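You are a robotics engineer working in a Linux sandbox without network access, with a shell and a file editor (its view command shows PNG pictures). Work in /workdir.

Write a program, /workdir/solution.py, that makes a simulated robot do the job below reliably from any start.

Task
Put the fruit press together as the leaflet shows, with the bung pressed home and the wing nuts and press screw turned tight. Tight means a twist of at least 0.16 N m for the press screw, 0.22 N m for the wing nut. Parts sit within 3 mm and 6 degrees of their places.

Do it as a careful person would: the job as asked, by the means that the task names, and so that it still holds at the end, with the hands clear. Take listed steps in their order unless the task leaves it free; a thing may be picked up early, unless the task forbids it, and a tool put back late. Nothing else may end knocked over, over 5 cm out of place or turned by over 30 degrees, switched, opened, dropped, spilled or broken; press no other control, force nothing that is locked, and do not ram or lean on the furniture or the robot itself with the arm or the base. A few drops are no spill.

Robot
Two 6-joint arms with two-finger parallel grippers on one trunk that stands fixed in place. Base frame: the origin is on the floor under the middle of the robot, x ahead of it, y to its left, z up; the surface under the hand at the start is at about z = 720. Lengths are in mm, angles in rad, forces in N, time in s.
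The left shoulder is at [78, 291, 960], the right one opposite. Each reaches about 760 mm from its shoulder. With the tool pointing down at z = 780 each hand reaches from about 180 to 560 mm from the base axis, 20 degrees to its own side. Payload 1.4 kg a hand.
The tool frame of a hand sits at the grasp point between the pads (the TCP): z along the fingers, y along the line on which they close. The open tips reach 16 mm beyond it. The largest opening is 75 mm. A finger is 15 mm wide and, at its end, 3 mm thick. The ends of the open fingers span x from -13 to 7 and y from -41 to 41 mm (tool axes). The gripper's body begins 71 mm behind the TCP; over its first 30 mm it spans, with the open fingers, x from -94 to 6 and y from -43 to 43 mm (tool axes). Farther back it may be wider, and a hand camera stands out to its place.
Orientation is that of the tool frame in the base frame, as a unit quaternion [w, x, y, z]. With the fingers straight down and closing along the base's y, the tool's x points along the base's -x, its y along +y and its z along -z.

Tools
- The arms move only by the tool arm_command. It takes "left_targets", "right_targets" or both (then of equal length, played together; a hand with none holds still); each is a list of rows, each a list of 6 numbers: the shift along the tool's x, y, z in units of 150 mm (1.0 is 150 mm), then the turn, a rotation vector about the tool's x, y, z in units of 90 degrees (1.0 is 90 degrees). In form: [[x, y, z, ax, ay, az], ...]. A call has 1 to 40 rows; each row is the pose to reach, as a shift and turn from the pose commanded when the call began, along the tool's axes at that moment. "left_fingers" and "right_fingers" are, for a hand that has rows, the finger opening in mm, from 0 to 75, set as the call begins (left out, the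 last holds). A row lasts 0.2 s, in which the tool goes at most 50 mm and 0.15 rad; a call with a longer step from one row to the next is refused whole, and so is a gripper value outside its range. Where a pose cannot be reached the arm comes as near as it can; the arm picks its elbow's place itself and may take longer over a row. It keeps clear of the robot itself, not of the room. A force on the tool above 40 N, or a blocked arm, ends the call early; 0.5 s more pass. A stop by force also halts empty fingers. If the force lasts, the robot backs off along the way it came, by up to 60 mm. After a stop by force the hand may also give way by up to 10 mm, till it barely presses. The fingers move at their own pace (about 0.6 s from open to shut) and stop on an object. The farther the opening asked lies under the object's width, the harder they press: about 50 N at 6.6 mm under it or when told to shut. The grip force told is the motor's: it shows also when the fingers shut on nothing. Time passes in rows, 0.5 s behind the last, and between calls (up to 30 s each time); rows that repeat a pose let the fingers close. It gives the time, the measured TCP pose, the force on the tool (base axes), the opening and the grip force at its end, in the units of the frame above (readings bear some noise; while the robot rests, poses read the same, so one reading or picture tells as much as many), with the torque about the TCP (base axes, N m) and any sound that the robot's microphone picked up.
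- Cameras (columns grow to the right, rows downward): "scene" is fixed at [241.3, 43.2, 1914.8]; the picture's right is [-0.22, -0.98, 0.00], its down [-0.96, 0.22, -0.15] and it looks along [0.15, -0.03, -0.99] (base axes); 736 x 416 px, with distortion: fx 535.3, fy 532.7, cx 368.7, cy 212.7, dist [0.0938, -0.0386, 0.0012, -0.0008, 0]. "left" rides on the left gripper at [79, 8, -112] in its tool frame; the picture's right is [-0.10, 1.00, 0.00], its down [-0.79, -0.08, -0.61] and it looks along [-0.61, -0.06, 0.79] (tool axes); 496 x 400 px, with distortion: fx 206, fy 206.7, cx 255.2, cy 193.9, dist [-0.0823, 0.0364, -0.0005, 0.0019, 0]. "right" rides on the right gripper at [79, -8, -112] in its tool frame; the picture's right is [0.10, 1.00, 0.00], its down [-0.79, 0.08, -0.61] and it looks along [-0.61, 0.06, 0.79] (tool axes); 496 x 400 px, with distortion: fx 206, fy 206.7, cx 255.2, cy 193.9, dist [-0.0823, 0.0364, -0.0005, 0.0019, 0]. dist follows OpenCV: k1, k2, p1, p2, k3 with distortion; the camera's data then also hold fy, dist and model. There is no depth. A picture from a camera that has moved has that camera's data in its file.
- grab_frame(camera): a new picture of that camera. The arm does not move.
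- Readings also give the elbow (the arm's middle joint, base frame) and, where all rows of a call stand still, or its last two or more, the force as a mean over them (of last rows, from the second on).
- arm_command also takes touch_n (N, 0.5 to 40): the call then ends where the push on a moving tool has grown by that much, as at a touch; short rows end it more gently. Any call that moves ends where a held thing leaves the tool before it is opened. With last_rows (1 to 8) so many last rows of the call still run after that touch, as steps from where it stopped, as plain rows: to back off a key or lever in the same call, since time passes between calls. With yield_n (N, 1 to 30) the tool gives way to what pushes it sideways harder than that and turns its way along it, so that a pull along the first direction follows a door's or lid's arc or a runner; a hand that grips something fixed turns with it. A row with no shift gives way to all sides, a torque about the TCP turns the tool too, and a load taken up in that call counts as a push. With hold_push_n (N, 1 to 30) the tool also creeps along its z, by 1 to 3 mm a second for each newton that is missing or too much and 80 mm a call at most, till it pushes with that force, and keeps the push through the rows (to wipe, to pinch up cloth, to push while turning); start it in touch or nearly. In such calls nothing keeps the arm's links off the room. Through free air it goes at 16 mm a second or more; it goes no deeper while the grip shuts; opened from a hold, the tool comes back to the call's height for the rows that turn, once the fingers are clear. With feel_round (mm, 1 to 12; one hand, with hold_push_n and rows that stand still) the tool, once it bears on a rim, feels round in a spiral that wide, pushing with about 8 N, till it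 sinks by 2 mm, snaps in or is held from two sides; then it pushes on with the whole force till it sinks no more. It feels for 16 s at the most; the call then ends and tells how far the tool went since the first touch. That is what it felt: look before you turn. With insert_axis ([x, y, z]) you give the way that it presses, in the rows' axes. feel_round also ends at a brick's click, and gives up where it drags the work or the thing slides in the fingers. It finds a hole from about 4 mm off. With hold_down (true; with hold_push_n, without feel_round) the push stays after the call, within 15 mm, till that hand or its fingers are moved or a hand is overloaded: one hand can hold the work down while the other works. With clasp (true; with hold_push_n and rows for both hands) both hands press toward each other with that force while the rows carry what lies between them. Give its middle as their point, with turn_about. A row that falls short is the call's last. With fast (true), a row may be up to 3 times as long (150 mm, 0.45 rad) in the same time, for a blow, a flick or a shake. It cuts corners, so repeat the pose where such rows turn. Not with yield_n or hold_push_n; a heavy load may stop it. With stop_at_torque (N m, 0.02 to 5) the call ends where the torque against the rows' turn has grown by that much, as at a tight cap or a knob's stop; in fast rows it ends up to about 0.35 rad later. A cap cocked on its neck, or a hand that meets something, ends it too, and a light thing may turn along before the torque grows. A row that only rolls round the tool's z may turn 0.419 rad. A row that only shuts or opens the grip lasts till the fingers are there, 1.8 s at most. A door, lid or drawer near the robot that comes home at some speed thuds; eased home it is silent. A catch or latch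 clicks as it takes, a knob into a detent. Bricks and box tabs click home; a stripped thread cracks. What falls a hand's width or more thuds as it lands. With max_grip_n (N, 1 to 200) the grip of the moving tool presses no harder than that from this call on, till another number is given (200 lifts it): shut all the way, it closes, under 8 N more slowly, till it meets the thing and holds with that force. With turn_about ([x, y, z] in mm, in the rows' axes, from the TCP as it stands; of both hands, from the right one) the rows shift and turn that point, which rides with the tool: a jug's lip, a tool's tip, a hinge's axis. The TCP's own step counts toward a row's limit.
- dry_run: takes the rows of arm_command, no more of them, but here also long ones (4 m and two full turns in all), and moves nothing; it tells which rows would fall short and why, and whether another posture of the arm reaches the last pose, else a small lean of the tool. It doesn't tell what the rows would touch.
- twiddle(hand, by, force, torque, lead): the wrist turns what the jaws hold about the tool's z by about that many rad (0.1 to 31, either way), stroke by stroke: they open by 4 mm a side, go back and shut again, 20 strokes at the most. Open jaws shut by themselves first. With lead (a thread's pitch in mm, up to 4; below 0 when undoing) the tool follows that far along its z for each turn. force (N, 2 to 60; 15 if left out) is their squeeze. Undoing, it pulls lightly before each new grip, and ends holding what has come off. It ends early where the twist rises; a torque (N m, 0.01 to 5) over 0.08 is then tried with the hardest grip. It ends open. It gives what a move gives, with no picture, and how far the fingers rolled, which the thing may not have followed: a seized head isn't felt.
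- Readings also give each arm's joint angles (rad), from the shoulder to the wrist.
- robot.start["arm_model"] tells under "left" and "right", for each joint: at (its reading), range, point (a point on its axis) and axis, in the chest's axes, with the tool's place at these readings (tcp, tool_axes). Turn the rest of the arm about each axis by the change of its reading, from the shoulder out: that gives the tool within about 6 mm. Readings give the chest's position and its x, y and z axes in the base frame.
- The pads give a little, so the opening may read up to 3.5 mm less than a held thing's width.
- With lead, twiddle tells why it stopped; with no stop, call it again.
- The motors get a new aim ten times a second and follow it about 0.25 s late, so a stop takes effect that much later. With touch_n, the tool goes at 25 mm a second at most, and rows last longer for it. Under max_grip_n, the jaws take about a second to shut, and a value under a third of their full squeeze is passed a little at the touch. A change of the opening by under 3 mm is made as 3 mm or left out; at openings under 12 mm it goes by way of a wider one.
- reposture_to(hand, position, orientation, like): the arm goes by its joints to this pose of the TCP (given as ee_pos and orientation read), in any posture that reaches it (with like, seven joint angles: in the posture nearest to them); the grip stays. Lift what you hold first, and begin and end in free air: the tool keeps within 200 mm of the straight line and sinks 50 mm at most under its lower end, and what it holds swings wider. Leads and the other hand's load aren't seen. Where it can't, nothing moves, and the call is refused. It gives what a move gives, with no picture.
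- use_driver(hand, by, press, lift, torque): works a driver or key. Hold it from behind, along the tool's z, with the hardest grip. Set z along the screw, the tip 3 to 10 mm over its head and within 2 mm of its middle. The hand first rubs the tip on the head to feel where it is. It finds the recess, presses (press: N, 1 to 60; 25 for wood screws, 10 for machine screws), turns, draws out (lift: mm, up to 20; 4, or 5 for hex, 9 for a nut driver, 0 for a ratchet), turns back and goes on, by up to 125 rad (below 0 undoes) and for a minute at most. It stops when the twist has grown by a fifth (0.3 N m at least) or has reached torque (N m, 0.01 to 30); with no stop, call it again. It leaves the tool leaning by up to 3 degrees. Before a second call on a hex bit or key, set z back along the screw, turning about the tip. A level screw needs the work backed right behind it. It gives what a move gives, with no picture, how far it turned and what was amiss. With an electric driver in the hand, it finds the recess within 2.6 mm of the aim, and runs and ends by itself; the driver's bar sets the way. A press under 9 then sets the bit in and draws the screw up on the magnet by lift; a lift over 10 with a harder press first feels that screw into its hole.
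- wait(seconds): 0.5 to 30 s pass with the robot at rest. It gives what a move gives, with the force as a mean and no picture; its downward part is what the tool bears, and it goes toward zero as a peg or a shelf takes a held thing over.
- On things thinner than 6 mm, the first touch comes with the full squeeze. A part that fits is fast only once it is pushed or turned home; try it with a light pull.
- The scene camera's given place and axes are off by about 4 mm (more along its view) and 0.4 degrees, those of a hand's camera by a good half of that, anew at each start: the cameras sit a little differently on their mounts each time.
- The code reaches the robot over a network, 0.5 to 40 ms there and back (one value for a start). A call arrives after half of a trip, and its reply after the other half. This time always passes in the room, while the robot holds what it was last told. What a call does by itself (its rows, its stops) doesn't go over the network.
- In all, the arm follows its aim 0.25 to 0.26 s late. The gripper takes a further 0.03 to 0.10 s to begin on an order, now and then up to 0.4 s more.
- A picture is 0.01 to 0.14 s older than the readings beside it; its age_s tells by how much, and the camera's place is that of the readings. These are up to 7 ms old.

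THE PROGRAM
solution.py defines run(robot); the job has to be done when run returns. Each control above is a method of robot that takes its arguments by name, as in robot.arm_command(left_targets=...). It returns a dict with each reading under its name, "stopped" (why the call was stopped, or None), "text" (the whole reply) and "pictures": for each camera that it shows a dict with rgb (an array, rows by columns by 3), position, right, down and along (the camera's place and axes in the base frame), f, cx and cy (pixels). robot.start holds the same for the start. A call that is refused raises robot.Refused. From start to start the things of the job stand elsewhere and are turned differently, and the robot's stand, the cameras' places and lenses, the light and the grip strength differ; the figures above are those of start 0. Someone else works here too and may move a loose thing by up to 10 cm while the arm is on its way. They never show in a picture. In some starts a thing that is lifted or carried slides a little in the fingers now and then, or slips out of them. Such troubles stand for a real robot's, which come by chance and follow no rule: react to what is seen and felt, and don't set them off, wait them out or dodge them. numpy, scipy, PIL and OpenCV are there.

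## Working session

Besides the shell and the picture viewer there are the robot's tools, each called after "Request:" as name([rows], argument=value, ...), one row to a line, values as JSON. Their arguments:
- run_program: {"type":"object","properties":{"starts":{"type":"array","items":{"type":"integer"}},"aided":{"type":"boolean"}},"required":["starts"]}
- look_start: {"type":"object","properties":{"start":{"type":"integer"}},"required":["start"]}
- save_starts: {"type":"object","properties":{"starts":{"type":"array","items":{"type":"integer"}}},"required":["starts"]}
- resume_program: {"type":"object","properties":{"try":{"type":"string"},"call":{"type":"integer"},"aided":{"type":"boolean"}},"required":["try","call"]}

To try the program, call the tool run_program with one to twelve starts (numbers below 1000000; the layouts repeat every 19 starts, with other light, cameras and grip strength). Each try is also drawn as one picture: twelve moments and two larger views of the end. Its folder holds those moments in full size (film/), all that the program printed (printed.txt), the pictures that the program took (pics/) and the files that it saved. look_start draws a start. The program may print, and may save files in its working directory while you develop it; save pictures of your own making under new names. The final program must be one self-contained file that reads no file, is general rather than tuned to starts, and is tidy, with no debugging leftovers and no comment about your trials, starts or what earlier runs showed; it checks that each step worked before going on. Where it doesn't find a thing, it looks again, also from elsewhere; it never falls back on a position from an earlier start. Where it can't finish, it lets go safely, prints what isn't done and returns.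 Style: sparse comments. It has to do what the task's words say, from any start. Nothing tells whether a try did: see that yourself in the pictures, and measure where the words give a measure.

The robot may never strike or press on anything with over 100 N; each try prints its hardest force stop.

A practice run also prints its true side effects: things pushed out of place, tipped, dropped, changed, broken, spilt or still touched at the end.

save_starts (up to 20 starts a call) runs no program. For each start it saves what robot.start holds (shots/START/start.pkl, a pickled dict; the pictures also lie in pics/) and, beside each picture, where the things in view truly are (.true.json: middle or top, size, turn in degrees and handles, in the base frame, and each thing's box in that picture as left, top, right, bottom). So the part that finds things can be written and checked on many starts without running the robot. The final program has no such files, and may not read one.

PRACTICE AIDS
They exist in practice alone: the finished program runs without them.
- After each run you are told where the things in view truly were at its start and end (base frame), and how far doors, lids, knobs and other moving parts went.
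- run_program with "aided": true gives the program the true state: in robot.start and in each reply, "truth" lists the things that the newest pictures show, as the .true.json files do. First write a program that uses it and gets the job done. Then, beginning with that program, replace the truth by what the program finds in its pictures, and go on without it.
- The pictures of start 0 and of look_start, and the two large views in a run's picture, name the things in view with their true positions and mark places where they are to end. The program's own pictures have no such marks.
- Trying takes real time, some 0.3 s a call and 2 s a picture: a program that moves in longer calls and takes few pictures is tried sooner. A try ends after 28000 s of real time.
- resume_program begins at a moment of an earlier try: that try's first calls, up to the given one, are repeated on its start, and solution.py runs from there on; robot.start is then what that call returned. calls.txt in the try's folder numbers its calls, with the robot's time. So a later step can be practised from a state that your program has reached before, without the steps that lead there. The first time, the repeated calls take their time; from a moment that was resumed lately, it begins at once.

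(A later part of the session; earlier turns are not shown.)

```bash
cd /workdir && cat src/e_vision.py
```

```text
# ---------------------------------------------------------------- pictures

# Brightness, red to green and green to blue, as logarithms against the table: middle and spread.
COLOURS = {
    "steel": ((0.55, -0.145, -0.15), (0.5, 0.06, 0.06)),
    "brown": ((-0.7, 0.22, 0.2), (0.4, 0.09, 0.14)),
    "wood": ((-0.1, 0.17, 0.34), (0.5, 0.08, 0.11)),
    "red": ((-0.4, 0.8, 0.0), (0.9, 0.35, 0.2)),
    "black": ((-0.7, -0.11, -0.12), (0.45, 0.07, 0.07)),
    "brass": ((0.2, 0.06, 0.55), (0.9, 0.09, 0.22)),
    "cream": ((0.85, -0.12, -0.02), (0.35, 0.06, 0.07)),
}
WORK_AREA = (240.0, 770.0, -470.0, 620.0)


def around(point, half):
    return point[0] - half, point[0] + half, point[1] - half, point[1] + half


class View:
    def __init__(self, picture, mount, q, balls):
        self.mount, self.q, self.balls, self.correction = mount, q, balls, mount.correction
        self.pose = self.camera(mount.errors)
        self.focal = np.array([picture["f"], picture.get("fy", picture["f"])])
        self.centre = np.array([picture["cx"], picture["cy"]], float)
        self.dist = np.array(picture.get("dist", np.zeros(5)), float)
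        self.rgb = cv2.GaussianBlur(picture["rgb"].astype(np.float32), (0, 0), 0.6)
        self.root = np.sqrt(self.rgb + 10)
        self.size = np.array(self.rgb.shape[1::-1])
        self.maps = {}

    def camera(self, errors):
        return self.correction @ self.mount.camera(self.q, errors)

    @property
    def eye(self):
        return self.pose[:3, 3]

    def project(self, points):
        local = (points - self.eye) @ self.pose[:3, :3]
        depth = np.maximum(local[..., 2], 1e-3)
        x, y = (np.clip(local[..., i] / depth, -2, 2) for i in (0, 1))
        k1, k2, p1, p2, k3 = self.dist
        r = x * x + y * y
        g = np.maximum(1 + r * (k1 + r * (k2 + r * k3)), 0.7) + 2 * (p1 * y + p2 * x)
        return np.stack([x * g + p2 * r, y * g + p1 * r], -1) * self.focal + self.centre

    def inside(self, uv):
        return ((uv > 3) & (uv < self.size - 4)).all(-1)

    def open_to(self, points):
        """Which points are in the picture and not behind an arm."""
        clear = self.inside(self.project(points))
        balls = carry(self.pose, self.balls[:, :3]) - self.eye
        clear[clear] = ~pierced(points[clear] - self.eye, balls, self.balls[:, 3]).any(1)
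        return clear

    def sample(self, image, uv, method=cv2.INTER_LINEAR):
        uv = uv.astype(np.float32)
        return np.concatenate([cv2.remap(image, uv[i:i + 30000], None, method) for i in range(0, len(uv), 30000)])

    def pixel_size(self, point):
        return np.linalg.norm(point - self.eye) / self.focal[0]

    def table_tone(self):
        table = at_height(grid(np.arange(290, 660, 15), np.arange(-400, 500, 15)), TABLE)
        return np.median(np.log(self.sample(self.rgb, self.project(table[self.open_to(table)])[None])[0] + 8), 0)

    def colour(self, name):
        """How much each pixel looks like the colour, 0 to 1."""
        if "tone" not in self.maps:
            logs = np.log(self.rgb + 8) - self.mount.tone
            self.maps["tone"] = logs @ np.float32([[1 / 3, 1, 0], [1 / 3, -1, 1], [1 / 3, 0, -1]])
        if name not in self.maps:
            middle, width = np.float32(COLOURS[name])
            self.maps[name] = np.exp(-0.25 * (((self.maps["tone"] - middle) / width) ** 2).sum(2) ** 1.5)
        return self.maps[name]

    def grain(self, blur):
        """The direction of the edge at each pixel, as a vector at twice its angle."""
        if blur not in self.maps:
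            gx, gy = (cv2.Sobel(self.root, -1, i, 1 - i) / 8 for i in (1, 0))
            tensor = np.dstack([(gx * gx - gy * gy).sum(2), 2 * (gx * gy).sum(2), (gx * gx + gy * gy).sum(2)])
            tensor /= tensor[..., 2:] + 0.12
            self.maps[blur] = cv2.GaussianBlur(tensor[..., :2], (0, 0), blur)
        return self.maps[blur]

    def normals(self, points, tangents):
        along = unit(self.project(points + 0.5 * tangents) - self.project(points))
        return along[..., ::-1] * [-1, 1]

    def support(self, points, normals, blur):
        """Summed agreement of the picture with each set of edge points."""
        grain = self.sample(self.grain(blur), self.project(points).reshape(-1, points.shape[-2], 2))
        nx, ny = np.moveaxis(normals, -1, 0)
        grain = grain.reshape(points.shape[:-1] + (2,))
        return (grain[..., 0] * (nx * nx - ny * ny) + grain[..., 1] * 2 * nx * ny).sum(-1)

    def match(self, uv, normals, reach):
        """How far along its normal the nearest clear edge lies from each point, and how clear it is."""
        steps = np.arange(-reach - 1.5, reach + 1.51, 0.5)
        lines = uv[:, None] + normals[:, None] * steps[:, None]
        along = normals[:, None, ::-1] * [1, -1]
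        profile = sum(self.sample(self.root, lines + k * along, cv2.INTER_CUBIC) for k in (-1, 0, 1)) / 3
        slope = np.linalg.norm(profile[:, 2:] - profile[:, :-2], axis=2)
        peak = (slope[:, 1:-1] >= slope[:, 2:]) & (slope[:, 1:-1] > slope[:, :-2])
        merit = peak * np.minimum(slope[:, 1:-1], 1.5) * np.exp(-(steps[2:-2] / reach) ** 2)
        i, j = np.arange(len(uv)), merit.argmax(1) + 1
        a, b, c = slope[i, j - 1], slope[i, j], slope[i, j + 1]
        fine = np.clip(0.25 * (a - c) / np.minimum(a - 2 * b + c, -1e-6), -0.5, 0.5)
        return steps[j + 1] + fine, peak.any(1) * np.clip((b - 0.15) / 0.5, 0, 1)


class Room:
    """What stands where, and the fitting of that to pictures."""

    def __init__(self, arms):
        self.arms, self.things = arms, []

    def add(self, part, local=None, holder=None):
        self.things.append(Thing(part, local, holder))
        return self.things[-1]

    def known(self):
        return [thing for thing in self.things if thing.found]

    def hidden(self, eye, points, things):
        hidden = np.zeros(len(points), bool)
        if things:
            poses = np.array([thing.pose for thing in things])
            middles = carry(poses, [[thing.part.middle] for thing in things])[:, 0]
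            near = pierced(points - eye, middles - eye, np.array([thing.part.size for thing in things]))
            for thing, M, rays in zip(things, inv(poses), near.T):
                rays = rays & ~hidden
                if rays.any():
                    hidden[rays] = thing.part.hides(carry(M, eye), carry(M, points[rays]))
        return hidden

    def covered(self, view, points, things=None):
        covered = ~view.open_to(points)
        covered[~covered] = self.hidden(view.eye, points[~covered], self.known() if things is None else things)
        return covered

    def outline(self, view, things):
        """The edge points of things that the view shows, their directions and whose they are."""
        points, tangents, owners = [np.zeros((0, 3))], [np.zeros((0, 3))], [np.zeros(0, int)]
        for k, thing in enumerate(things):
            M = thing.pose
            p, t = thing.part.edges(carry(inv(M), view.eye))
            points.append(carry(M, p))
            tangents.append(t @ M[:3, :3].T)
            owners.append(np.full(len(p), k))
        points, tangents, owners = np.vstack(points), np.vstack(tangents), np.concatenate(owners)
        shown = ~self.covered(view, points) & (np.abs((unit(points - view.eye) * tangents).sum(1)) < 0.985)
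        return points[shown], tangents[shown], owners[shown]

    def family(self, thing):
        return [other for other in self.known() if other.rides(thing)]

    def agreement(self, views, *things):
        """How well the views bear the things out, 0 to 1, and how many edge points they show of them."""
        hits, count = 0.0, 0
        for view in views:
            points, tangents, _ = self.outline(view, things)
            if len(points):
                normals = view.normals(points, tangents)
                gap, weight = view.match(view.project(points), normals, 1.5)
                grain = view.sample(view.grain(0.5), view.project(points)[None])[0]
                lined_up = (grain * np.c_[normals[:, 0] ** 2 - normals[:, 1] ** 2, 2 * normals.prod(1)]).sum(1)
                hits += ((weight > 0.05) * (lined_up > 0.5 * np.linalg.norm(grain, axis=1)) * np.exp(-(gap / 0.9) ** 4)).sum()
                count += len(points)
        return hits / (count + 3), count

    def hues(self, views, thing, spots, screens):
        """For each spot of the thing that the screens leave in sight, how much it has the thing's colour."""
        values, spots = [], carry(thing.pose, spots)
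        for view in views if len(spots) else []:
            shown = spots[~self.covered(view, spots, screens)]
            if len(shown):
                values += list(view.sample(view.colour(thing.part.colour), view.project(shown)[None])[0])
        return np.array(values)

    def tint(self, views, thing):
        values = self.hues(views, thing, thing.part.spots, [other for other in self.known() if other is not thing])
        return values.sum() / (len(values) + 1)

    def shade(self, views, point):
        """How bright a small spot is against the surface round it, as a logarithm."""
        probes, ratios = point + at_height(np.r_[ngon(2, 4), ngon(10, 8)], 0), [0.0]
        for view in views:
            if view.open_to(probes).all():
                light = np.log(view.sample(view.rgb, view.project(probes)[None])[0].mean(1) + 8)
                ratios.append(light[:4].mean() - np.median(light[4:]))
        return np.mean(ratios)

    def adjust(self, views, movers, marks=(), reaches=(3, 2, 1.5), learn=False):
        """Fits the movers (thing: spread) to the views. With marks, things that stay, it fits the cameras too."""
        things = [t for t in self.known() if t in marks or any(t.rides(mover) for mover in movers)]
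        cameras = learn or bool(marks)
        mounts = list(dict.fromkeys(view.mount for view in views)) if cameras else []
        bases = {**movers, **{m: np.linalg.cholesky(m.doubt) for m in mounts},
                 **{view: view.mount.jitter for view in views if cameras}}
        ends = np.cumsum([basis.shape[1] for basis in bases.values()])
        slot = {key: slice(end - basis.shape[1], end) for (key, basis), end in zip(bases.items(), ends)}
        x, first = np.zeros(ends[-1]), {thing: thing.pose for thing in movers}
        links = {view: np.zeros((6, len(x))) for view in views}
        given = {view: view.camera(view.mount.errors) for view in views}
        for view in views if cameras else []:
            probes = [view.camera(view.mount.errors + 0.01 * d) for d in bases[view.mount].T]
            links[view][:, slot[view.mount]] = 100 * displacement(given[view], np.array(probes)).T
            links[view][:, slot[view]] = bases[view]
        if cameras:
            stack = np.vstack([links[view] / np.repeat([1, 0.003], 3)[:, None] for view in views])
            moved = np.concatenate([displacement(given[view], view.pose) / np.repeat([1, 0.003], 3) for view in views])
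            x = np.linalg.solve(stack.T @ stack + 1e-3 * np.eye(len(x)), stack.T @ moved)

        def apply():
            for thing, basis in movers.items():
                thing.put(displaced(first[thing], basis @ x[slot[thing]]), thing.holder)
            for view in views if cameras else []:
                errors = view.mount.errors + bases[view.mount] @ x[slot[view.mount]]
                view.pose = displaced(view.camera(errors), bases[view] @ x[slot[view]])

        information = np.eye(len(x))
        for reach in reaches:
            found = {}
            for view in views:
                points, tangents, owners = self.outline(view, things)
                if len(points):
                    uv, normals = view.project(points), view.normals(points, tangents)
                    gap, weight = view.match(uv, normals, reach)
                    local = inv(np.array([t.pose for t in things]))[owners] @ np.c_[points, np.ones(len(uv))][..., None]
                    found[view] = local, owners, uv + normals * gap[:, None], normals, weight
            for _ in range(2):
                information, pull = np.eye(len(x)), -x
                poses = np.array([thing.pose for thing in things])
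                for view, (local, owners, target, normals, weight) in found.items():
                    points = (poses[owners] @ local)[:, :3, 0]
                    uv = view.project(points)
                    gap = ((target - uv) * normals).sum(1)
                    rate = np.stack([((view.project(points + d) - uv) * normals).sum(1) for d in 0.1 * np.eye(3)], 1) * 10
                    J = -np.c_[rate, np.cross(points - view.eye, rate)] @ links[view]
                    for thing, basis in movers.items():
                        own = np.array([t.rides(thing) for t in things])[owners]
                        J[own, slot[thing]] = np.c_[rate, np.cross(points - thing.pose[:3, 3], rate)][own] @ basis
                    w = weight / (1 + (gap / (0.3 * reach)) ** 2) ** 2 / 0.6 ** 2
                    information = information + J.T @ (J * w[:, None])
                    pull = pull + J.T @ (w * gap)
                x = x + np.linalg.solve(information, pull)
                apply()
        doubt = np.linalg.inv(information)
        for mount in mounts if learn else []:
            mount.errors = mount.errors + bases[mount] @ x[slot[mount]]
            mount.doubt = bases[mount] @ doubt[slot[mount], slot[mount]] @ bases[mount].T

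    def swivel(self, view, things, limit):
        """Turns the view's camera, by up to limit degrees, to where it best shows the things."""
        for half, step, blur in ((limit, 0.9, 2.5), (1.0, 0.33, 1.0)):
            points, tangents, _ = self.outline(view, things)
            if len(points) < 30:
                return
            thin = len(points) // 160 + 1
            points, tangents = points[::thin], tangents[::thin]
            spins = turn(np.radians(grid(span(half, step), span(half, step), span(half, 2 * step))) @ view.pose[:3, :3].T)
            scores = view.support((points - view.eye) @ spins + view.eye, view.normals(points, tangents), blur)
            view.pose = pose(spins[scores.argmax()] @ view.pose[:3, :3], view.eye)

    def choose(self, views, thing, poses, blur):
        """Puts the thing at the one of these poses that the views bear out best."""
        moves, scores = poses @ inv(thing.pose), np.zeros(len(poses))
        for view in views:
            points, tangents, _ = self.outline(view, self.family(thing))
            if len(points) > 5:
                thin = len(points) // 100 + 1
                for i in range(0, len(poses), 1500):
                    M = moves[i:i + 1500]
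                    moved = carry(M, points[::thin])
                    normals = view.normals(moved, tangents[::thin] @ np.swapaxes(M[:, :3, :3], 1, 2))
                    scores[i:i + 1500] += view.support(moved, normals, blur)
        if scores.any():
            thing.put(poses[scores.argmax()], thing.holder)

    def best_views(self, views, point, size, n=3):
        """The views that show the place most closely."""
        probes = point + np.r_[at_height(ngon(0.6 * size, 6), 0), [12 * UP]]
        merits = [(~self.covered(view, probes)).mean() ** 2 / view.pixel_size(point) for view in views]
        return [views[i] for i in np.argsort(merits)[::-1][:n] if merits[i] > 0]

    def vacant(self, view):
        """The pixels that show none of the known things."""
        mask = np.ones(view.rgb.shape[:2], np.uint8)
        for thing in self.known():
            for solid in thing.part.solids:
                corners = carry(thing.pose, solid)
                if ((corners - view.eye) @ view.pose[:3, 2]).min() > 20:
                    cv2.fillConvexPoly(mask, cv2.convexHull(np.int32(view.project(corners).round())), 0)
        return np.float32(cv2.erode(mask, np.ones((3, 3))))

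    def hints(self, views, thing, area, level):
        """Places in the area where the colours suggest the thing, best first, each with a way to lie."""
        x0, x1, y0, y1 = area
        step = 1.5 if thing.part.small else 3.0
        xs, ys = np.arange(x0, x1, step), np.arange(y0, y1, step)
        places, hints = grid(xs, ys), []
        masks = [self.vacant(view) if level == TABLE else np.ones_like(view.rgb[..., 0]) for view in views]
        for rest, period, face in thing.part.rests:
            points = at_height(places, level + face)
            coarse = points.reshape(len(xs), len(ys), 3)[2::4, 2::4]
            total, weights = 0.0, 5e-2
            for view, mask in zip(views, masks):
                shown = np.float32(view.open_to(coarse.reshape(-1, 3))).reshape(coarse.shape[:2])
                if shown.any():
                    uv = view.project(points).reshape(len(xs), len(ys), 2)
                    weight = cv2.resize(shown, uv.shape[1::-1]) * view.sample(mask, uv) / view.pixel_size(points.mean(0))
                    total, weights = total + weight * view.sample(view.colour(thing.part.colour), uv), weights + weight
            if np.ndim(total) == 0:
                break
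            plan, best = np.float32(total / weights), np.zeros((len(xs), len(ys)), np.float32)
            half = int(thing.part.size / step) + 8
            for yaw in np.arange(0, period or 1, 15):
                mask = np.zeros((2 * half + 1,) * 2, np.uint8)
                for solid in thing.part.solids:
                    corners = carry(pose(rz(yaw)) @ rest, solid)[:, 1::-1] / step + half
                    cv2.fillConvexPoly(mask, cv2.convexHull(np.int32(corners.round())), 1)
                ring = cv2.dilate(mask, np.ones((11, 11))) - cv2.dilate(mask, np.ones((3, 3)))
                best = np.maximum(best, cv2.filter2D(plan, -1, np.float32(mask / mask.sum() - 0.8 * ring / ring.sum())))
            peaks = np.flatnonzero((best == cv2.dilate(best, np.ones((13, 13)))) & (best > 0.06))
            hints += [(best.flat[i], places[i], rest, period) for i in peaks]
        return [hint[1:] for hint in sorted(hints, key=lambda hint: -hint[0])]

    def try_at(self, views, thing, place, rest, period, level, half):
        """Tries all turns and small shifts of the thing about a place, and leaves it at the best."""
        pixel = min(view.pixel_size(np.r_[place, level]) for view in views)
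        step = max(1.5 * pixel, half / 5)
        shifts = at_height(grid(span(half, step), span(half, step)), 0)
        turns = span(15, min(15, np.degrees(1.5 * step / thing.part.size))) if period else np.zeros(1)
        best = (-np.inf,)
        for yaw in np.arange(0, period or 1, 30):
            thing.put(pose(rz(yaw), (*place, level)) @ rest)
            centre, scores, count = np.r_[place, level], 0.0, 15
            for view in views:
                points, tangents, _ = self.outline(view, self.family(thing))
                if len(points):
                    thin = len(points) // 120 + 1
                    spun = (points[::thin] - centre) @ np.swapaxes(rz(turns), 1, 2) + centre
                    normals = view.normals(spun, tangents[::thin] @ np.swapaxes(rz(turns), 1, 2))
                    scores = scores + view.support(spun[:, None] + shifts[:, None], normals[:, None], 1.0)
                    count += spun.shape[1]
            if count > 15 and scores.max() / count > best[0]:
                i, j = np.unravel_index(scores.argmax(), scores.shape)
                best = scores.max() / count, pose(rz(yaw + turns[i]), centre + shifts[j]) @ rest
        if len(best) > 1:
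            thing.put(best[1])

    def merit(self, views, thing):
        fit, count = self.agreement(views, thing)
        return fit * min(1.0, 0.5 + self.tint(views, thing) / 0.4) * min(1.0, count / 50 if len(views) > 1 else count / 25)

    def absent(self, view, thing):
        """Whether the view plainly shows the thing's place without it."""
        others, place = [other for other in self.known() if not other.rides(thing)], thing.local
        if self.covered(view, carry(thing.pose, thing.part.spots), others).mean() > 0.3 or self.tint([view], thing) > 0.08:
            return False
        fit = self.agreement([view], thing)[0]
        self.adjust([view], {thing: spread(3, 3, 1, az=3)}, reaches=(6, 4, 2))
        fit, thing.local = max(fit, self.agreement([view], thing)[0] - 0.1), place
        return fit < 0.2

    def refine(self, views, thing, reaches=(3, 2, 1.5)):
        """Fits a thing that rests on something level, also in the turns that look alike, and tells how well it fits."""
        freedom = np.c_[spread(4, 4, 0.4, az=8), spread_about(thing.pose, thing.pose, az=5 * thing.part.small)]
        self.adjust(views, {thing: freedom}, reaches=reaches)
        first, floor, results = thing.pose, thing.corners[:, 2].min(), []
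        shifts = pose(p=at_height(grid(span(5, 1), span(5, 1)), 0))
        for other in [None] + [np.eye(4)] * thing.part.small + thing.part.alike:
            if other is not None:
                thing.put(first @ other, thing.holder)
                if thing.corners[:, 2].min() < floor - 1:
                    continue
                if thing.part.small:
                    self.choose(views, thing, shifts @ thing.pose, 1.0)
                self.adjust(views, {thing: freedom}, reaches=reaches)
            fit, count = self.agreement(views, thing)
            signs = self.hues(views, thing, thing.part.telltale, self.known()) - 0.3
            stays = other is None or np.trace(other) > 3.99
            results.append(((fit - 0.3) * count + 8 * signs.sum() + 30 * self.tint(views, thing) + 5 * stays, thing.local))
        dbg("  alike", np.array([result[0] for result in results])) if thing.part.alike else None
        thing.local = max(results, key=lambda result: result[0])[1]
        return self.merit(views, thing)

    def search(self, views, thing, area=WORK_AREA, level=TABLE, least=0.42, shun=()):
        """Looks for the thing, unless it is borne out best where it is. If it isn't found, it keeps no place."""
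        best, known = (least, None), thing.pose if thing.found else None
        thing.local = thing.holder = None
        taken = self.known()
        hints = [hint for hint in self.hints(views, thing, area, level)
                 if self.room_at(np.r_[hint[0], level + 5], taken) > 0
                 and all(np.linalg.norm(hint[0] - place[:2]) > 15 for place in shun)]
        for hint in [None] * (known is not None) + hints[:5]:
            thing.local = None
            near = self.best_views(views, np.r_[hint[0] if hint else known[:2, 3], level + 15], thing.part.size)
            if not near:
                continue
            if hint:
                self.try_at(near, thing, *hint, level, 6 + thing.part.size / 8)
            else:
                thing.put(known)
            merit = self.refine(near, thing)
            dbg("  try", thing, merit)
            if merit > best[0] and self.room_at(carry(thing.pose, thing.part.spots), taken) > -1.5:
                best = merit, thing.pose
            if best[0] > 0.62:
                break
        thing.local = best[1]
        return thing.found

    def room_at(self, points, things):
        points = np.atleast_2d(points)
        return self.clearance(np.c_[points, np.zeros(len(points))], things, floor=False)

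    def clearance(self, balls, things, cap=40.0, floor=True):
        """The least distance of each set of balls from the things and the table."""
        flat = balls.reshape(-1, 4)
        gaps = np.minimum(flat[:, 2] - flat[:, 3] - TABLE, cap) if floor else np.full(len(flat), cap)
        for thing in things:
            reach = thing.part.size + cap + flat[:, 3]
            near = np.flatnonzero(((flat[:, :3] - thing.middle) ** 2).sum(1) < reach ** 2)
            for frame, (hx, hy, hz, corner, wall) in thing.part.bulk if len(near) else []:
                x, y, z = (np.abs(carry(inv(thing.pose @ frame), flat[near, :3])) - [hx - corner, hy - corner, hz]).T
                side = np.hypot(np.maximum(x, 0), np.maximum(y, 0)) + np.minimum(np.maximum(x, y), 0) - corner
                side = np.maximum(side, -side - wall)
                gap = np.hypot(np.maximum(side, 0), np.maximum(z, 0)) + np.minimum(np.maximum(side, z), 0)
                gaps[near] = np.minimum(gaps[near], gap - flat[near, 3])
        return gaps.reshape(balls.shape[:-1]).min(-1)
```

```bash
cd /workdir && cat src/f_plan.py
```

```text
# ---------------------------------------------------------------- planning

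# Where on the pads a part is taken (tool x and z), and what that costs.
BITES = ((-2, 3, 0.0), (0, 8, 0.15), (3, 11.5, 0.5), (0, 11.5, 0.5))
NO_WAY = 1e3
ABOVE_ALL = TABLE + 135
NEAR_EDGE = 300.0
SPARE, PINCH_SPARE = 14.0, 9.0


def fingertips(gap):
    """The corners of the fingers' ends and of the gripper's body, in the tool frame."""
    half = np.asarray(gap, float)[..., None, None] / 2
    corners = np.array([[8, 2, 16], [-5, 2, 16], [-94, 26, -48.0]]) + half * [0, 1, 0]
    return np.concatenate([corners, corners * [1, -1, 1]], -2)


def grasps_of(part, holds, room, arm):
    """All ways to take a part by these holds: tool poses in its frame, widths and costs."""
    poses, widths, costs = [], [], []
    spins = pose(pointing(0, np.arange(-180, 180, 5.0)))
    for (frame, width, cost), flip, (x, z, extra) in itertools.product(holds, (0, 180), BITES):
        ways = frame @ pose(rz(flip)) @ spins @ shift(-x, 0, -z)
        hand = arm.hand_balls(width + 10)
        balls = np.concatenate([carry(ways, hand[:, :3]), np.tile(hand[:, 3:], (len(ways), 1, 1))], -1)
        ways = ways[room.clearance(balls, [Thing(part, np.eye(4))], 3, floor=False) > 2.5]
        poses += list(ways)
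        widths += [width] * len(ways)
        costs += [cost + extra] * len(ways)
    return np.array(poses), np.array(widths), np.array(costs)


def pinches_of(thing):
    """Ways to pinch a slim thing anyhow as it lies, also with the hand leaned sideways."""
    yaw, lean, tilt = grid(np.arange(0, 360, 7.5), (-30, -20, -10, 0, 10, 20, 30), np.arange(-30, 60, 5)).T
    points = (carry(thing.pose, np.r_[thing.part.corners, thing.part.points]) - thing.middle) @ rz(yaw)
    points *= np.abs(points[..., :1]) < 22
    low, high = points.min(1), points.max(1)
    widths, centres = (high - low)[:, 1], thing.middle + (rz(yaw) @ (low + high)[..., None])[..., 0] / 2
    tools = pose(rz(yaw) @ rx(lean) @ pointing(0, tilt), centres) @ shift(-1.5, 0, -11.5)
    lift = thing.corners[:, 2].min() + 2 - carry(tools, fingertips(widths + PINCH_SPARE))[..., 2].min(1)
    tools[:, 2, 3] += np.maximum(lift, 0)
    costs, usable = (widths - widths.min()) / 25 + (lean / 40) ** 2 + np.maximum(lift, 0) / 6, (lift < 7) & (widths < 62)
    return inv(thing.pose) @ tools[usable], widths[usable], costs[usable]


class Stop:
    """A pose in which a part is put down or taken up. It is reached from above, the last way (entry) in touch."""

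    def __init__(self, local, on=None, entry=0.0, lands=None, cost=0.0, spare=8.0, peek=None):
        self.local, self.on, self.entry, self.cost, self.spare = local, on, entry, cost, spare
        self.lands, self.peek = lands, peek

    @property
    def where(self):
        return self.local if self.on is None else self.on.pose @ self.local

    def holds(self, thing):
        """Whether the thing is here already."""
        if not thing.found or self.on is None or thing.holder is not self.on:
            return False
        error = (thing.pose - (self.where if self.lands is None else self.lands))[:3, 3]
        return np.linalg.norm(error[:2]) < 2 and error[2] < 3 and slant(thing.pose) < 5

    @property
    def rise(self):
        return max(self.entry + 24, ABOVE_ALL - self.where[2, 3])


class Planner:
    def __init__(self, room):
        self.room, self.grasps, self.shunned = room, {}, []
        trunk = Part("trunk", None, 0, 0)
        trunk.slab(300, 800, 0, 215, 0, 0, x=12)
        self.fixtures = [Thing(trunk.finish(), on_table(0, 0))]

    def obstacles(self, *apart):
        return [thing for thing in self.room.known() if thing not in apart] + self.fixtures

    def clearance(self, arm, q, gap):
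        """How far the arm and its load keep from all things, and from the height to which any loose thing reaches."""
        balls = arm.balls(q, gap)[..., :-13, :]
        links = arm.link_balls(q)[..., 5:, :]
        if arm.cargo:
            part = arm.cargo.part
            points = carry(arm.tool(q) @ arm.cargo.local, np.r_[part.corners, part.spots])
            balls = np.concatenate([balls, np.concatenate([points, 0 * points[..., :1]], -1)], -2)
        balls = np.concatenate([balls, links], -2)
        above = (balls[..., 2] - balls[..., 3]).min(-1) - ABOVE_ALL + 45
        return np.minimum(self.room.clearance(balls, self.obstacles(arm.cargo), 30.0), above)

    def route(self, arm, goal, gap):
        """Corners of a way in joint space that keeps off everything."""
        start, lift = arm.q, np.array([0, -1, 0, 1, 0, 0.0])
        low, high = arm.chain.limits.T + [[0.08], [-0.08]]
        rooms = self.clearance(arm, np.array([start, goal]), gap)
        ends = arm.chain.fk(np.array([start, goal]))

        def clear(corners, most):
            for a, b in zip([start, *corners], corners):
                path = np.linspace(a, b, int(np.abs(b - a).max() / 0.05) + 3)
                apart = np.linalg.norm(arm.chain.fk(path)[:, None, :2, 3] - ends[:, :2, 3], axis=-1)
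                need = np.minimum((rooms - 2 + 0.15 * apart).min(1), most)
                if (self.clearance(arm, path, gap) < need).any():
                    return False
            return True

        def length(corners):
            return np.linalg.norm(np.diff([start, *corners], axis=0) * [3, 3, 2, 1, 1, 0.7], axis=1).sum()

        def climbs(q):
            straight = arm.chain.ik(pose(p=np.outer([40, 80, 120], UP)) @ arm.chain.fk(q))
            steps = [[]] + [list(straight[:k + 1]) for k in np.flatnonzero(arm.chain.margin(straight) > 0.03)]
            return steps + [way + [np.clip([q, *way][-1] + by * lift, low, high)] for way in steps[:3] for by in (0.12, 0.3)]

        rng, ups, downs = np.random.default_rng(0), climbs(start), [way[::-1] + [goal] for way in climbs(goal)]
        ways = sorted((up + down for up in ups for down in downs), key=length)
        middles = np.clip((start + goal) / 2 + 0.35 * lift + rng.normal(0, [0.25, 0.25, 0.3, 0.4, 0.3, 0.5], (120, 6)), low, high)
        ways += sorted((ups[rng.integers(len(ups))] + [q] + downs[rng.integers(len(downs))]
                        for q in middles[middles[:, 2] > 0.5]), key=length)
        for most, corners in itertools.product((22, 10), ways):
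            if clear(corners, most):
                return corners
        raise Failed("no free way for the arm")

    def way_out(self, thing):
        """The least shift along the table after which the thing can be lifted past what overhangs it."""
        points, others = carry(thing.pose, thing.part.points), self.obstacles(thing)
        if thing.holder is None:
            for distance in (0, 8, 16, 24, 32, 40):
                shifts = at_height(ngon(distance, 12), 0)
                lifts = (points + shifts[:, None])[:, None] + np.outer(np.arange(3, 45, 8), UP)[:, None]
                rooms = [self.room.room_at(lift.reshape(-1, 3), others) for lift in lifts[:12 if distance else 1]]
                if max(rooms) > (3 if distance else 0):
                    return shifts[np.argmax(rooms)]
        return np.zeros(3)

    def roomier(self, thing):
        """A place close by with more room, to which the thing can be slid."""
        points, others = carry(thing.pose, thing.part.points), self.obstacles(thing)
        least, options = min(self.room.room_at(points, others) - 1, 3), []
        for direction in at_height(ngon(1, 12), 0):
            for distance in range(5, 41, 5):
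                room = self.room.room_at(points + distance * direction, others)
                if room < least or thing.middle[0] + distance * direction[0] < NEAR_EDGE:
                    break
                options.append((min(room, 25) - 0.1 * distance, distance * direction))
        return [Stop(pose(p=way) @ thing.pose) for _, way in sorted(options, key=lambda option: -option[0])[:2]]

    def free_places(self, thing, lie, step=45, keep_off=()):
        """For each turn of the thing, lying so, its poses on the open table that suit the one arm, the other and both."""
        spots = at_height(grid(np.arange(NEAR_EDGE + 20, 520, 20), np.arange(-330, 471, 20)), TABLE + 20)
        reaches = np.array([np.abs(np.linalg.norm((spots - arm.chain.shoulder)[:, :2], axis=1) - 340) for arm in self.room.arms])
        lie = pose(p=-np.r_[carry(lie, thing.part.middle)[:2], carry(lie, thing.part.corners)[:, 2].min()]) @ lie
        bulk = thing.part.middle + grid(*(span(half, 30) for half in thing.part.halves))
        footprint, places = np.unique((carry(lie, bulk) * [1, 1, 0]).round(), axis=0), []
        for yaw in range(0, 360, step):
            points = spots[:, None] + footprint @ rz(yaw).T
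            rooms = self.room.clearance(np.dstack([points, 0 * points[..., 0]]), self.obstacles(thing), 95, floor=False)
            usable = (rooms > 25) & (points[..., 0].min(1) > NEAR_EDGE)
            for point in keep_off:
                usable &= np.linalg.norm((points - point)[..., :2], axis=2).min(1) > 170
            best = {np.argmax(np.where(usable, rooms - 0.3 * reach, -NO_WAY)) for reach in (*reaches, reaches.max(0))}
            places += [on_table(*spots[k, :2], yaw) @ lie for k in best if usable[k]]
        return places

    def set_downs(self, thing, keep_off=()):
        return [Stop(place) for place in self.free_places(thing, thing.resting, 45, keep_off)]

    def lay_downs(self, thing):
        return [Stop(place, spare=12) for place in self.free_places(thing, thing.part.rests[-1][0], 30)]

    def reach_cost(self, arm, tools, rise):
        cost = 0.0
        for height in (0, rise):
            margin = arm.chain.margin(arm.solve(shift(z=height) @ tools, exact=False))
            cost = np.maximum(cost, np.where(margin < 0.07, NO_WAY, 4 * np.maximum(0.35 - margin, 0) ** 2 / 0.35))
        return cost

    def crowd_cost(self, arm, tools, gaps, stop, apart, least=0.8):
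        """What the nearness of other things costs on the way straight up from these tool poses, and for the view."""
        cost = np.zeros(len(tools))
        for height in np.r_[0, np.arange(12, stop.rise + 20, 25).clip(None, stop.rise)]:
            open_ = np.flatnonzero(cost < NO_WAY)
            if len(open_):
                lifted = shift(z=height) @ tools[open_]
                balls = arm.balls(arm.solve(lifted, exact=False), gaps[open_], lifted)
                room = self.room.clearance(np.delete(balls, np.s_[-13:-8], 1), self.obstacles(*apart), 20, floor=False)
                floor = (balls[..., 2] - balls[..., 3]).min(1) - TABLE
                price = 1.5 * (1 - room / 20) ** 3 + np.maximum(1 - floor / 4, 0)
                cost[open_] = np.maximum(cost[open_], np.where((room < least) | (floor < 2 * least - 1.6), NO_WAY, price))
        ahead = carry(shift(z=25) @ tools @ arm.lens, [[0, 0, 30]])
        view = self.room.clearance(np.dstack([ahead, 0 * ahead[..., 0]]), self.obstacles(*apart), 45, floor=False)
        return cost + 1.5 * (1 - view / 45)

    def plan(self, thing, goals, middles=(), taste=None, rough=False):
        """The first carry of the cheapest chain of carries: its cost, arm, grasp, width and where it ends."""
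        part, arms, pinched = thing.part, self.room.arms, rough and thing.part.slim
        if (part, rough) not in self.grasps:
            self.grasps[part, rough] = grasps_of(part, part.holds + part.pinches * rough, self.room, arms[0])
        poses, widths, costs = pinches_of(thing) if pinched else self.grasps[part, rough]
        holder = thing.holder if thing.holder in arms else None
        if holder:
            poses, widths, costs = np.r_[poses, [inv(thing.local)]], np.r_[widths, holder.gap + 2], np.r_[costs, 0]
        n = len(poses)
        stops = [Stop(thing.pose, spare=PINCH_SPARE if pinched else SPARE), *middles, *goals]
        ends = np.arange(len(stops)) > len(middles)
        puts = [stop.where for stop in stops]
        takes = [where if stop.lands is None else stop.lands for stop, where in zip(stops, puts)]
        edge = np.array([[8, 0, 16, 1], [-5, 0, 16, 1], [-94, 0, -48, 1], [100, 0, -125, 1.0]]).T

        def first_guess(where, stop):
            tools = where @ poses
            above = (tools[:, 2] @ edge).min(1) > TABLE - 0.5
            cost = np.full((len(arms), n), NO_WAY)
            for row, arm in zip(cost, arms):
                row[above] = self.reach_cost(arm, tools[above], stop.rise)
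                for tool in [tool for user, tool in self.shunned if user is arm]:
                    near = np.linalg.norm(tools[:, :3, 3] - tool[:3, 3], axis=1) < 20
                    row += 0.7 * near * ((tools[:, :3, :3] * tool[:3, :3]).sum((1, 2)) > 2.9)
            return cost.ravel()

        table = np.full((2, len(stops), len(arms) * n), NO_WAY)
        for i, stop in enumerate(stops):
            if i:
                table[1, i] = first_guess(puts[i], stop) + stop.cost
            if i and not ends[i]:
                table[0, i] = table[1, i] - stop.cost if stop.lands is None else first_guess(takes[i], stop)
            elif i and taste:
                table[1, i] += np.concatenate([taste(arm, puts[i] @ poses) for arm in arms])
        if not holder:
            table[0, 0] = first_guess(takes[0], stops[0])
        checked = table >= NO_WAY
        if holder:
            table[0, 1:, n - 1::n] = NO_WAY
            table[0, 0, arms.index(holder) * n + n - 1] = 0
        holding = np.tile(costs, len(arms)) + 2.0
        for _ in range(400):
            reached, chains = np.where(np.arange(len(stops)), NO_WAY, 0.0), []
            for _ in range(3 if middles else 1):
                lifted = reached[:, None] + table[0]
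                held = lifted.min(0) + holding
                total = held + table[1]
                reached = total.min(1)
                chains.append((np.where(ends, reached, 2 * NO_WAY), total, lifted))
            last = int(np.argmin([chain[0].min() for chain in chains]))
            cost, i = chains[last][0].min(), chains[last][0].argmin()
            if cost >= NO_WAY:
                return None
            sure = True
            for _, total, lifted in chains[last::-1]:
                g, end = total[i].argmin(), i
                i = lifted[:, g].argmin()
                merit = lifted[i] + holding + table[1, end]
                for side, row in ((0, i), (1, end)):
                    if not checked[side, row, g]:
                        sure = False
                        batch = np.argsort(np.where(checked[side, row], 2 * NO_WAY, merit))[:120]
                        batch = batch[~checked[side, row, batch] & (merit[batch] < NO_WAY)]
                        checked[side, row, batch] = True
                        for k, arm in enumerate(arms):
                            own = batch[batch // n == k]
                            tools = (takes, puts)[side][row] @ poses[own % n]
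                            gaps = widths[own % n] + (stops[row].spare if side else stops[0].spare)
                            table[side, row, own] += self.crowd_cost(arm, tools, gaps, stops[row], [thing])
            if sure:
                dbg("plan", thing.part.name, float(cost), "carries", last + 1, arms[g // n], "tilts", tilt_of(takes[0] @ poses[g % n]), tilt_of(puts[end] @ poses[g % n]), "width", widths[g % n], "to", puts[end])
                return cost, arms[g // n], poses[g % n], widths[g % n], stops[end]
        return None
```

```bash
cd /workdir && cat src/g_job.py
```

```text
# ---------------------------------------------------------------- looking and moving

# Tool place, heading and tilt of the left hand's first looks; the right hand's are their mirror image.
SURVEY = (((340, 400, 1000), 0, 0), ((470, 330, 1010), -25, 22), ((340, 150, 1000), 20, 0),
          ((420, 60, 1010), -15, 28), ((330, 60, 990), -75, 5))
PARK = ((230, 520, 1010), 10, 5)


class Hands:
    def __init__(self, robot):
        self.robot = robot
        self.left, self.right = self.arms = [Arm(robot, side) for side in ("left", "right")]
        self.scene = Mount(robot.start["pictures"]["scene"])
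        self.room = room = Room(self.arms)
        self.planner, self.trying, self.waiting = Planner(room), None, []
        self.base, self.rack, self.cage, self.beam, self.ram, self.strainer, self.block, self.bung, self.leaflet = (
            room.add(make()) for make in
            (make_base, make_rack, make_cage, make_beam, make_ram, make_strainer, make_block, make_bung, make_leaflet))
        stave, nut = make_stave(), make_nut()
        self.staves = [room.add(stave, pocket, self.rack) for pocket in POCKETS]
        self.nuts = [room.add(nut), room.add(nut)]
        self.screw = room.add(make_screw(), pose(rz(90), (0, 0, 4)), self.block)

    def view(self, picture, arm=None):
        mount = arm or self.scene
        q = arm and arm.chain.ik(camera_pose(picture) @ inv(arm.lens)) - TRAIL * arm.slack
        balls = np.vstack([other.balls(other.q, other.gap) for other in self.arms])
        eye = arm.pose @ arm.lens @ nudge(arm.errors[11:]) if arm else mount.camera(q, mount.errors)
        balls = np.c_[carry(inv(eye), balls[:, :3]), balls[:, 3] + (1.5 if arm else 8)]
        return View(picture, mount, q, balls[np.linalg.norm(balls[:, :3], axis=1) > balls[:, 3] + 25])

    def snap(self, arm=None):
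        name = arm.side if arm else "scene"
        return self.view(self.robot.grab_frame(camera=name)["pictures"][name], arm)

    def look(self, arm, at=None):
        """A picture by the hand's camera. Laid over the press and the thing, it corrects the hand's place."""
        room, view = self.room, self.snap(arm)
        if at is None:
            return view
        given, place, before, results = view.pose, at.local, at.pose, []
        seated = at.rides(self.base)
        loose = spread(0.7, 0.7, 0.2, az=0.6) if seated else spread(2, 2, 0.2, az=150 / at.part.size)
        movers = {} if at is self.base else {at: loose}
        press = room.family(self.base)
        shown = list(dict.fromkeys(press + room.family(at)))
        for coarse in (False, True):
            view.pose, at.local = given, place
            if coarse and seated:
                room.swivel(view, shown, 1.5)
            elif coarse:
                room.choose([view], at, pose(p=grid(span(5, 1), span(5, 1), span(2, 1))) @ before, 1.0)
                level = shift(z=before[2, 3] - at.pose[2, 3])
                view.pose = level @ view.pose
                at.put(level @ at.pose, at.holder)
            room.adjust([view], movers, press, reaches=(3.5, 2.5, 1.5))
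            results.append((np.prod(room.agreement([view], *shown)), view.pose, at.local))
        _, view.pose, at.local = max(results, key=lambda result: result[0])
        if seated:
            view.pose, at.local = before @ inv(at.pose) @ view.pose, place
        arm.correction = view.pose @ inv(given) @ arm.correction
        dbg("  camera", (arm.pose - inv(arm.correction) @ arm.pose)[:3, 3], np.degrees(angle_axis(arm.correction[:3, :3])), results[0][0], results[1][0], movers and at)
        return view

    def posture(self, arm, place, yaw, tilt):
        return arm.chain.ik(pose(pointing(arm.sign * yaw, tilt), np.multiply(place, [1, arm.sign, 1])))

    def park(self, arm):
        q = self.posture(arm, *PARK)
        if np.abs(arm.q - q).max() > 0.1:
            arm.sweep(self.planner.route(arm, q, arm.gap))

    def travel(self, arm, q, fingers=None):
        for other in self.arms:
            if other is not arm:
                self.park(other)
        arm.correction = np.eye(4)
        arm.sweep(self.planner.route(arm, q, max(arm.gap, fingers or 0)), fingers=fingers, rest=2)

    def tour(self, arm, lean):
        """Pictures of the whole table by the hand's camera."""
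        shots = []
        for place, yaw, tilt in SURVEY:
            arm.sweep([self.posture(arm, place, yaw + lean, tilt + abs(lean) / 2)], fingers=75, rest=2)
            shots.append(self.snap(arm))
        arm.tone = np.median([view.table_tone() for view in shots], 0) - 0.1
        arm.sweep([self.posture(arm, (380, 300, 1030), 0, 15), self.posture(arm, *PARK)])
        return shots

    def survey(self):
        """Finds all things, and with them the errors of the arms and cameras."""
        room = self.room
        views = [self.view(self.robot.start["pictures"]["scene"])]
        for arm in self.arms:
            arm.sweep([self.posture(arm, *PARK)])
        views.append(self.snap())
        self.scene.tone = views[-1].table_tone()
        large = [self.base, self.rack, self.cage, self.beam, self.ram, self.strainer, self.block]
        for lean in (0, 20, -20):
            shots = {arm: self.tour(arm, lean) for arm in self.arms}
            for least in (0.42, 0.42, 0.36, 0.3):
                for thing in large:
                    if not thing.found:
                        room.search(views, thing, least=least)
                for arm in self.arms:
                    views += self.align(arm, shots[arm], views, [thing for thing in large if thing.found])
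                if all(thing.found for thing in large) and (least < 0.4 or not any(shots.values())):
                    break
            if self.base.found and all(arm.aligned for arm in self.arms):
                break
        else:
            raise Failed("the press was not found")
        self.find_leaflet(views)
        for thing in large:
            if thing is not self.base and not (thing.found and room.search(views, thing, around(thing.middle, 75))):
                room.search(views, thing)
        room.adjust(views, {thing: spread(5, 5, 0.3, az=2) for thing in large if thing.found}, learn=True)
        sides = [self.base.pose @ pose(rz(yaw)) for yaw in (0, 180)]
        self.base.put(min(sides, key=lambda M: room.shade(views, carry(M, [DRAIN, 0, FLOOR - 2]))))
        for thing in (*self.nuts, self.bung):
            room.search(views, thing, least=0.33)
        dbg("SURVEY", self)
        self.find(views)

    def find_leaflet(self, views):
        middle = self.base.pose[:2, 3] + [190, 150]
        self.leaflet.put(on_table(*middle))
        for half, step, blur in (((130, 260, 18), (14, 14, 4.5), 3.0), ((14, 14, 4), (3, 3, 1), 1.0)):
            x, y, yaw = grid(*map(span, half, step)).T
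            poses = self.leaflet.pose @ pose(rz(yaw), np.c_[x, y, 0 * x])
            self.room.choose(self.room.best_views(views, carry(self.leaflet.pose, [50, 0, 110]), 20, 2) + views[1:2],
                             self.leaflet, poses, blur)
        self.room.adjust(views, {self.leaflet: spread(5, 5, az=2)})
        dbg("leaflet", self.leaflet, self.room.agreement(views, self.leaflet))

    def align(self, arm, shots, views, things):
        """Takes from shots those that can be laid over the things, and returns them."""
        room, good = self.room, []
        marks = [member for thing in things for member in room.family(thing)]
        for view in sorted(shots, key=lambda view: -len(room.outline(view, marks)[0])):
            guide = good or [other for other in views if other.mount is arm]
            errors, doubt = arm.errors, arm.doubt
            if guide:
                room.adjust(guide, {}, marks, reaches=(1.5,), learn=True)
            view.pose = arm.camera(view.q, arm.errors)
            arm.errors, arm.doubt = errors, doubt
            room.swivel(view, marks, 3.5 if guide else 8.0)
            room.adjust([view], {}, marks, reaches=(5, 4, 3, 2))
            fits = np.array([room.agreement([view], thing) for thing in things])
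            dbg("  align", arm.side, fits[:, 0] @ fits[:, 1] / (fits[:, 1].sum() + 30), fits.T)
            if fits[:, 0] @ fits[:, 1] / (fits[:, 1].sum() + 30) > 0.42:
                good.append(view)
                shots.remove(view)
                arm.aligned = True
        if arm.aligned:
            room.adjust(views + good, {thing: spread(5, 5, 0.3, az=2) for thing in things}, marks)
        return good

    def vantage(self, point, distances, apart_from=None):
        """Takes a hand to where its camera sees the point well, and returns that arm."""
        options, probes = [], point + np.r_[at_height(ngon(12, 5), 3), [6 * UP]]
        things = [thing for thing in self.room.known() if np.linalg.norm(thing.middle - point) > 5]
        yaw, tilt, distance = grid(np.arange(-160, 161, 20), np.arange(-45, 46, 10), distances).T
        for arm in self.arms:
            tools = pose(pointing(yaw, tilt), point) @ pose(p=-arm.lens[:3, 3] - np.outer(distance, [-0.25, 0, 0.97]))
            stack = arm.solve(tools, exact=False)
            cost = distance / 60 + np.abs(tilt + 10) / 30 + 0.2 * np.abs(stack - arm.q).sum(1)
            usable = arm.chain.margin(stack) > 0.15
            options += [(price, arm, q, eye) for price, q, eye in zip(cost[usable], stack[usable], carry(tools[usable], [arm.lens[:3, 3]])[:, 0])]
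        options = [(price + 1.5 * self.room.hidden(eye, probes, things).sum(), arm, q) for price, arm, q, eye in options
                   if apart_from is None or np.linalg.norm(eye - apart_from) > 80]
        for price, arm, q in sorted(options, key=lambda option: option[0]):
            if price < 11 and self.planner.clearance(arm, q, arm.gap) > 20:
                self.travel(arm, q)
                return arm
        return None

    def lost(self):
        """The things without a place that have not been looked for since."""
        return [thing for thing in self.room.things if thing.local is None and not thing.sought]

    def need(self, thing):
        if not thing.found:
            thing.sought = (thing.holder or thing).sought = False
            raise Failed(f"the {thing.part.name} was not found")

    def find(self, earlier=()):
        """Looks for the things without a place, from one side after another."""
        refuted = []
        for view in self.lookouts(earlier) if self.lost() else ():
            for thing in self.lost():
                if self.discover(view, thing, refuted):
                    place = thing.middle
                    dbg("FIND?", thing)
                    if not self.confirm(view, thing):
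                        refuted.append(place)
                        thing.local = thing.holder = None
                dbg("FIND", thing)
            dbg_view(self.room, view)
            if not self.lost():
                return
        for thing in self.lost():
            thing.sought = True

    def discover(self, view, thing, refuted):
        """Looks for a thing in a picture: in its last seat, close by, anywhere on the table, and on other things."""
        room = self.room
        if thing.last_seen is None:
            return room.search([view], thing, WORK_AREA, TABLE, 0.45, refuted)
        local, holder = thing.last_place
        if isinstance(holder, Thing) and holder.found:
            thing.local, thing.holder = local, holder
            doubted = any(np.linalg.norm(thing.middle - place) < 5 for place in refuted)
            room.adjust([view], {thing: spread(2, 2, 1, az=2)})
            if not doubted and room.merit([view], thing) > 0.45:
                return True
        thing.local = thing.holder = None
        if any(room.search([view], thing, area, TABLE, least, refuted)
               for area, least in ((around(thing.last_seen, 140), 0.36), (WORK_AREA, 0.45))):
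            return True
        ledges = [(self.base, FLOOR, 85), (self.rack, 29, 85), (self.beam, 15.5, 115)]
        for ledge, height, half in ledges[:3 if thing.part.small else int(thing.part.size < 55)]:
            if ledge.found and ledge is not thing:
                level = ledge.pose[2, 3] + height
                if room.search([view], thing, around(ledge.middle, half), level, 0.45, refuted):
                    if room.room_at(np.r_[thing.middle[:2], level - 3], [ledge]) < 0:
                        return True
                    thing.local = None
        return False

    def confirm(self, view, thing):
        """Takes a second, closer look at a thing that was found."""
        arm = self.vantage(thing.middle, np.array([140, 190, 250]) + thing.part.size, view.eye)
        if arm is None:
            return True
        view = self.look(arm, thing.holder)
        dbg_view(self.room, view)
        if thing.holder:
            return self.room.merit([view], thing) > 0.33
        level = thing.corners[:, 2].min()
        return self.room.search([view], thing, around(thing.middle, 30 + thing.part.size / 2), level if level > TABLE + 8 else TABLE, 0.33)

    def lookouts(self, earlier):
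        """Pictures from where the hands are, from above, and then of what is still unseen of the table."""
        room, (x0, x1, y0, y1) = self.room, WORK_AREA
        cells = at_height(grid(np.arange(x0 + 40, x1, 15), np.arange(y0 + 30, y1, 15)), TABLE + 10)
        cells[np.linalg.norm((cells - self.base.middle)[:, :2], axis=1) < 90, 2] += FLOOR
        cells = cells[room.clearance(np.c_[cells, 0 * cells[:, 0]][:, None], room.known(), floor=False) > 6]
        wanted = np.ones(len(cells))
        for thing in self.lost():
            if thing.last_seen is not None:
                wanted += 30 * np.exp(-(np.linalg.norm((cells - thing.last_seen)[:, :2], axis=1) / 130) ** 4)
        near = np.linalg.norm(cells[:, None] - cells, axis=2) < 60

        def seen(view):
            wanted[(np.linalg.norm(cells - view.eye, axis=1) < 480) & ~room.covered(view, cells)] *= 0.25
            return view

        for view in earlier:
            seen(view)
        for arm in [] if earlier else sorted(self.arms, key=lambda arm: arm.pose[2, 3]) + [None]:
            yield self.look(arm)
        for _ in range(16):
            centre = np.argmax(wanted * (near @ wanted))
            wanted[centre] = 0
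            arm = self.vantage(cells[centre], (200, 260, 330))
            if arm:
                yield seen(self.look(arm))
            else:
                wanted[near[centre]] *= 0.5
```

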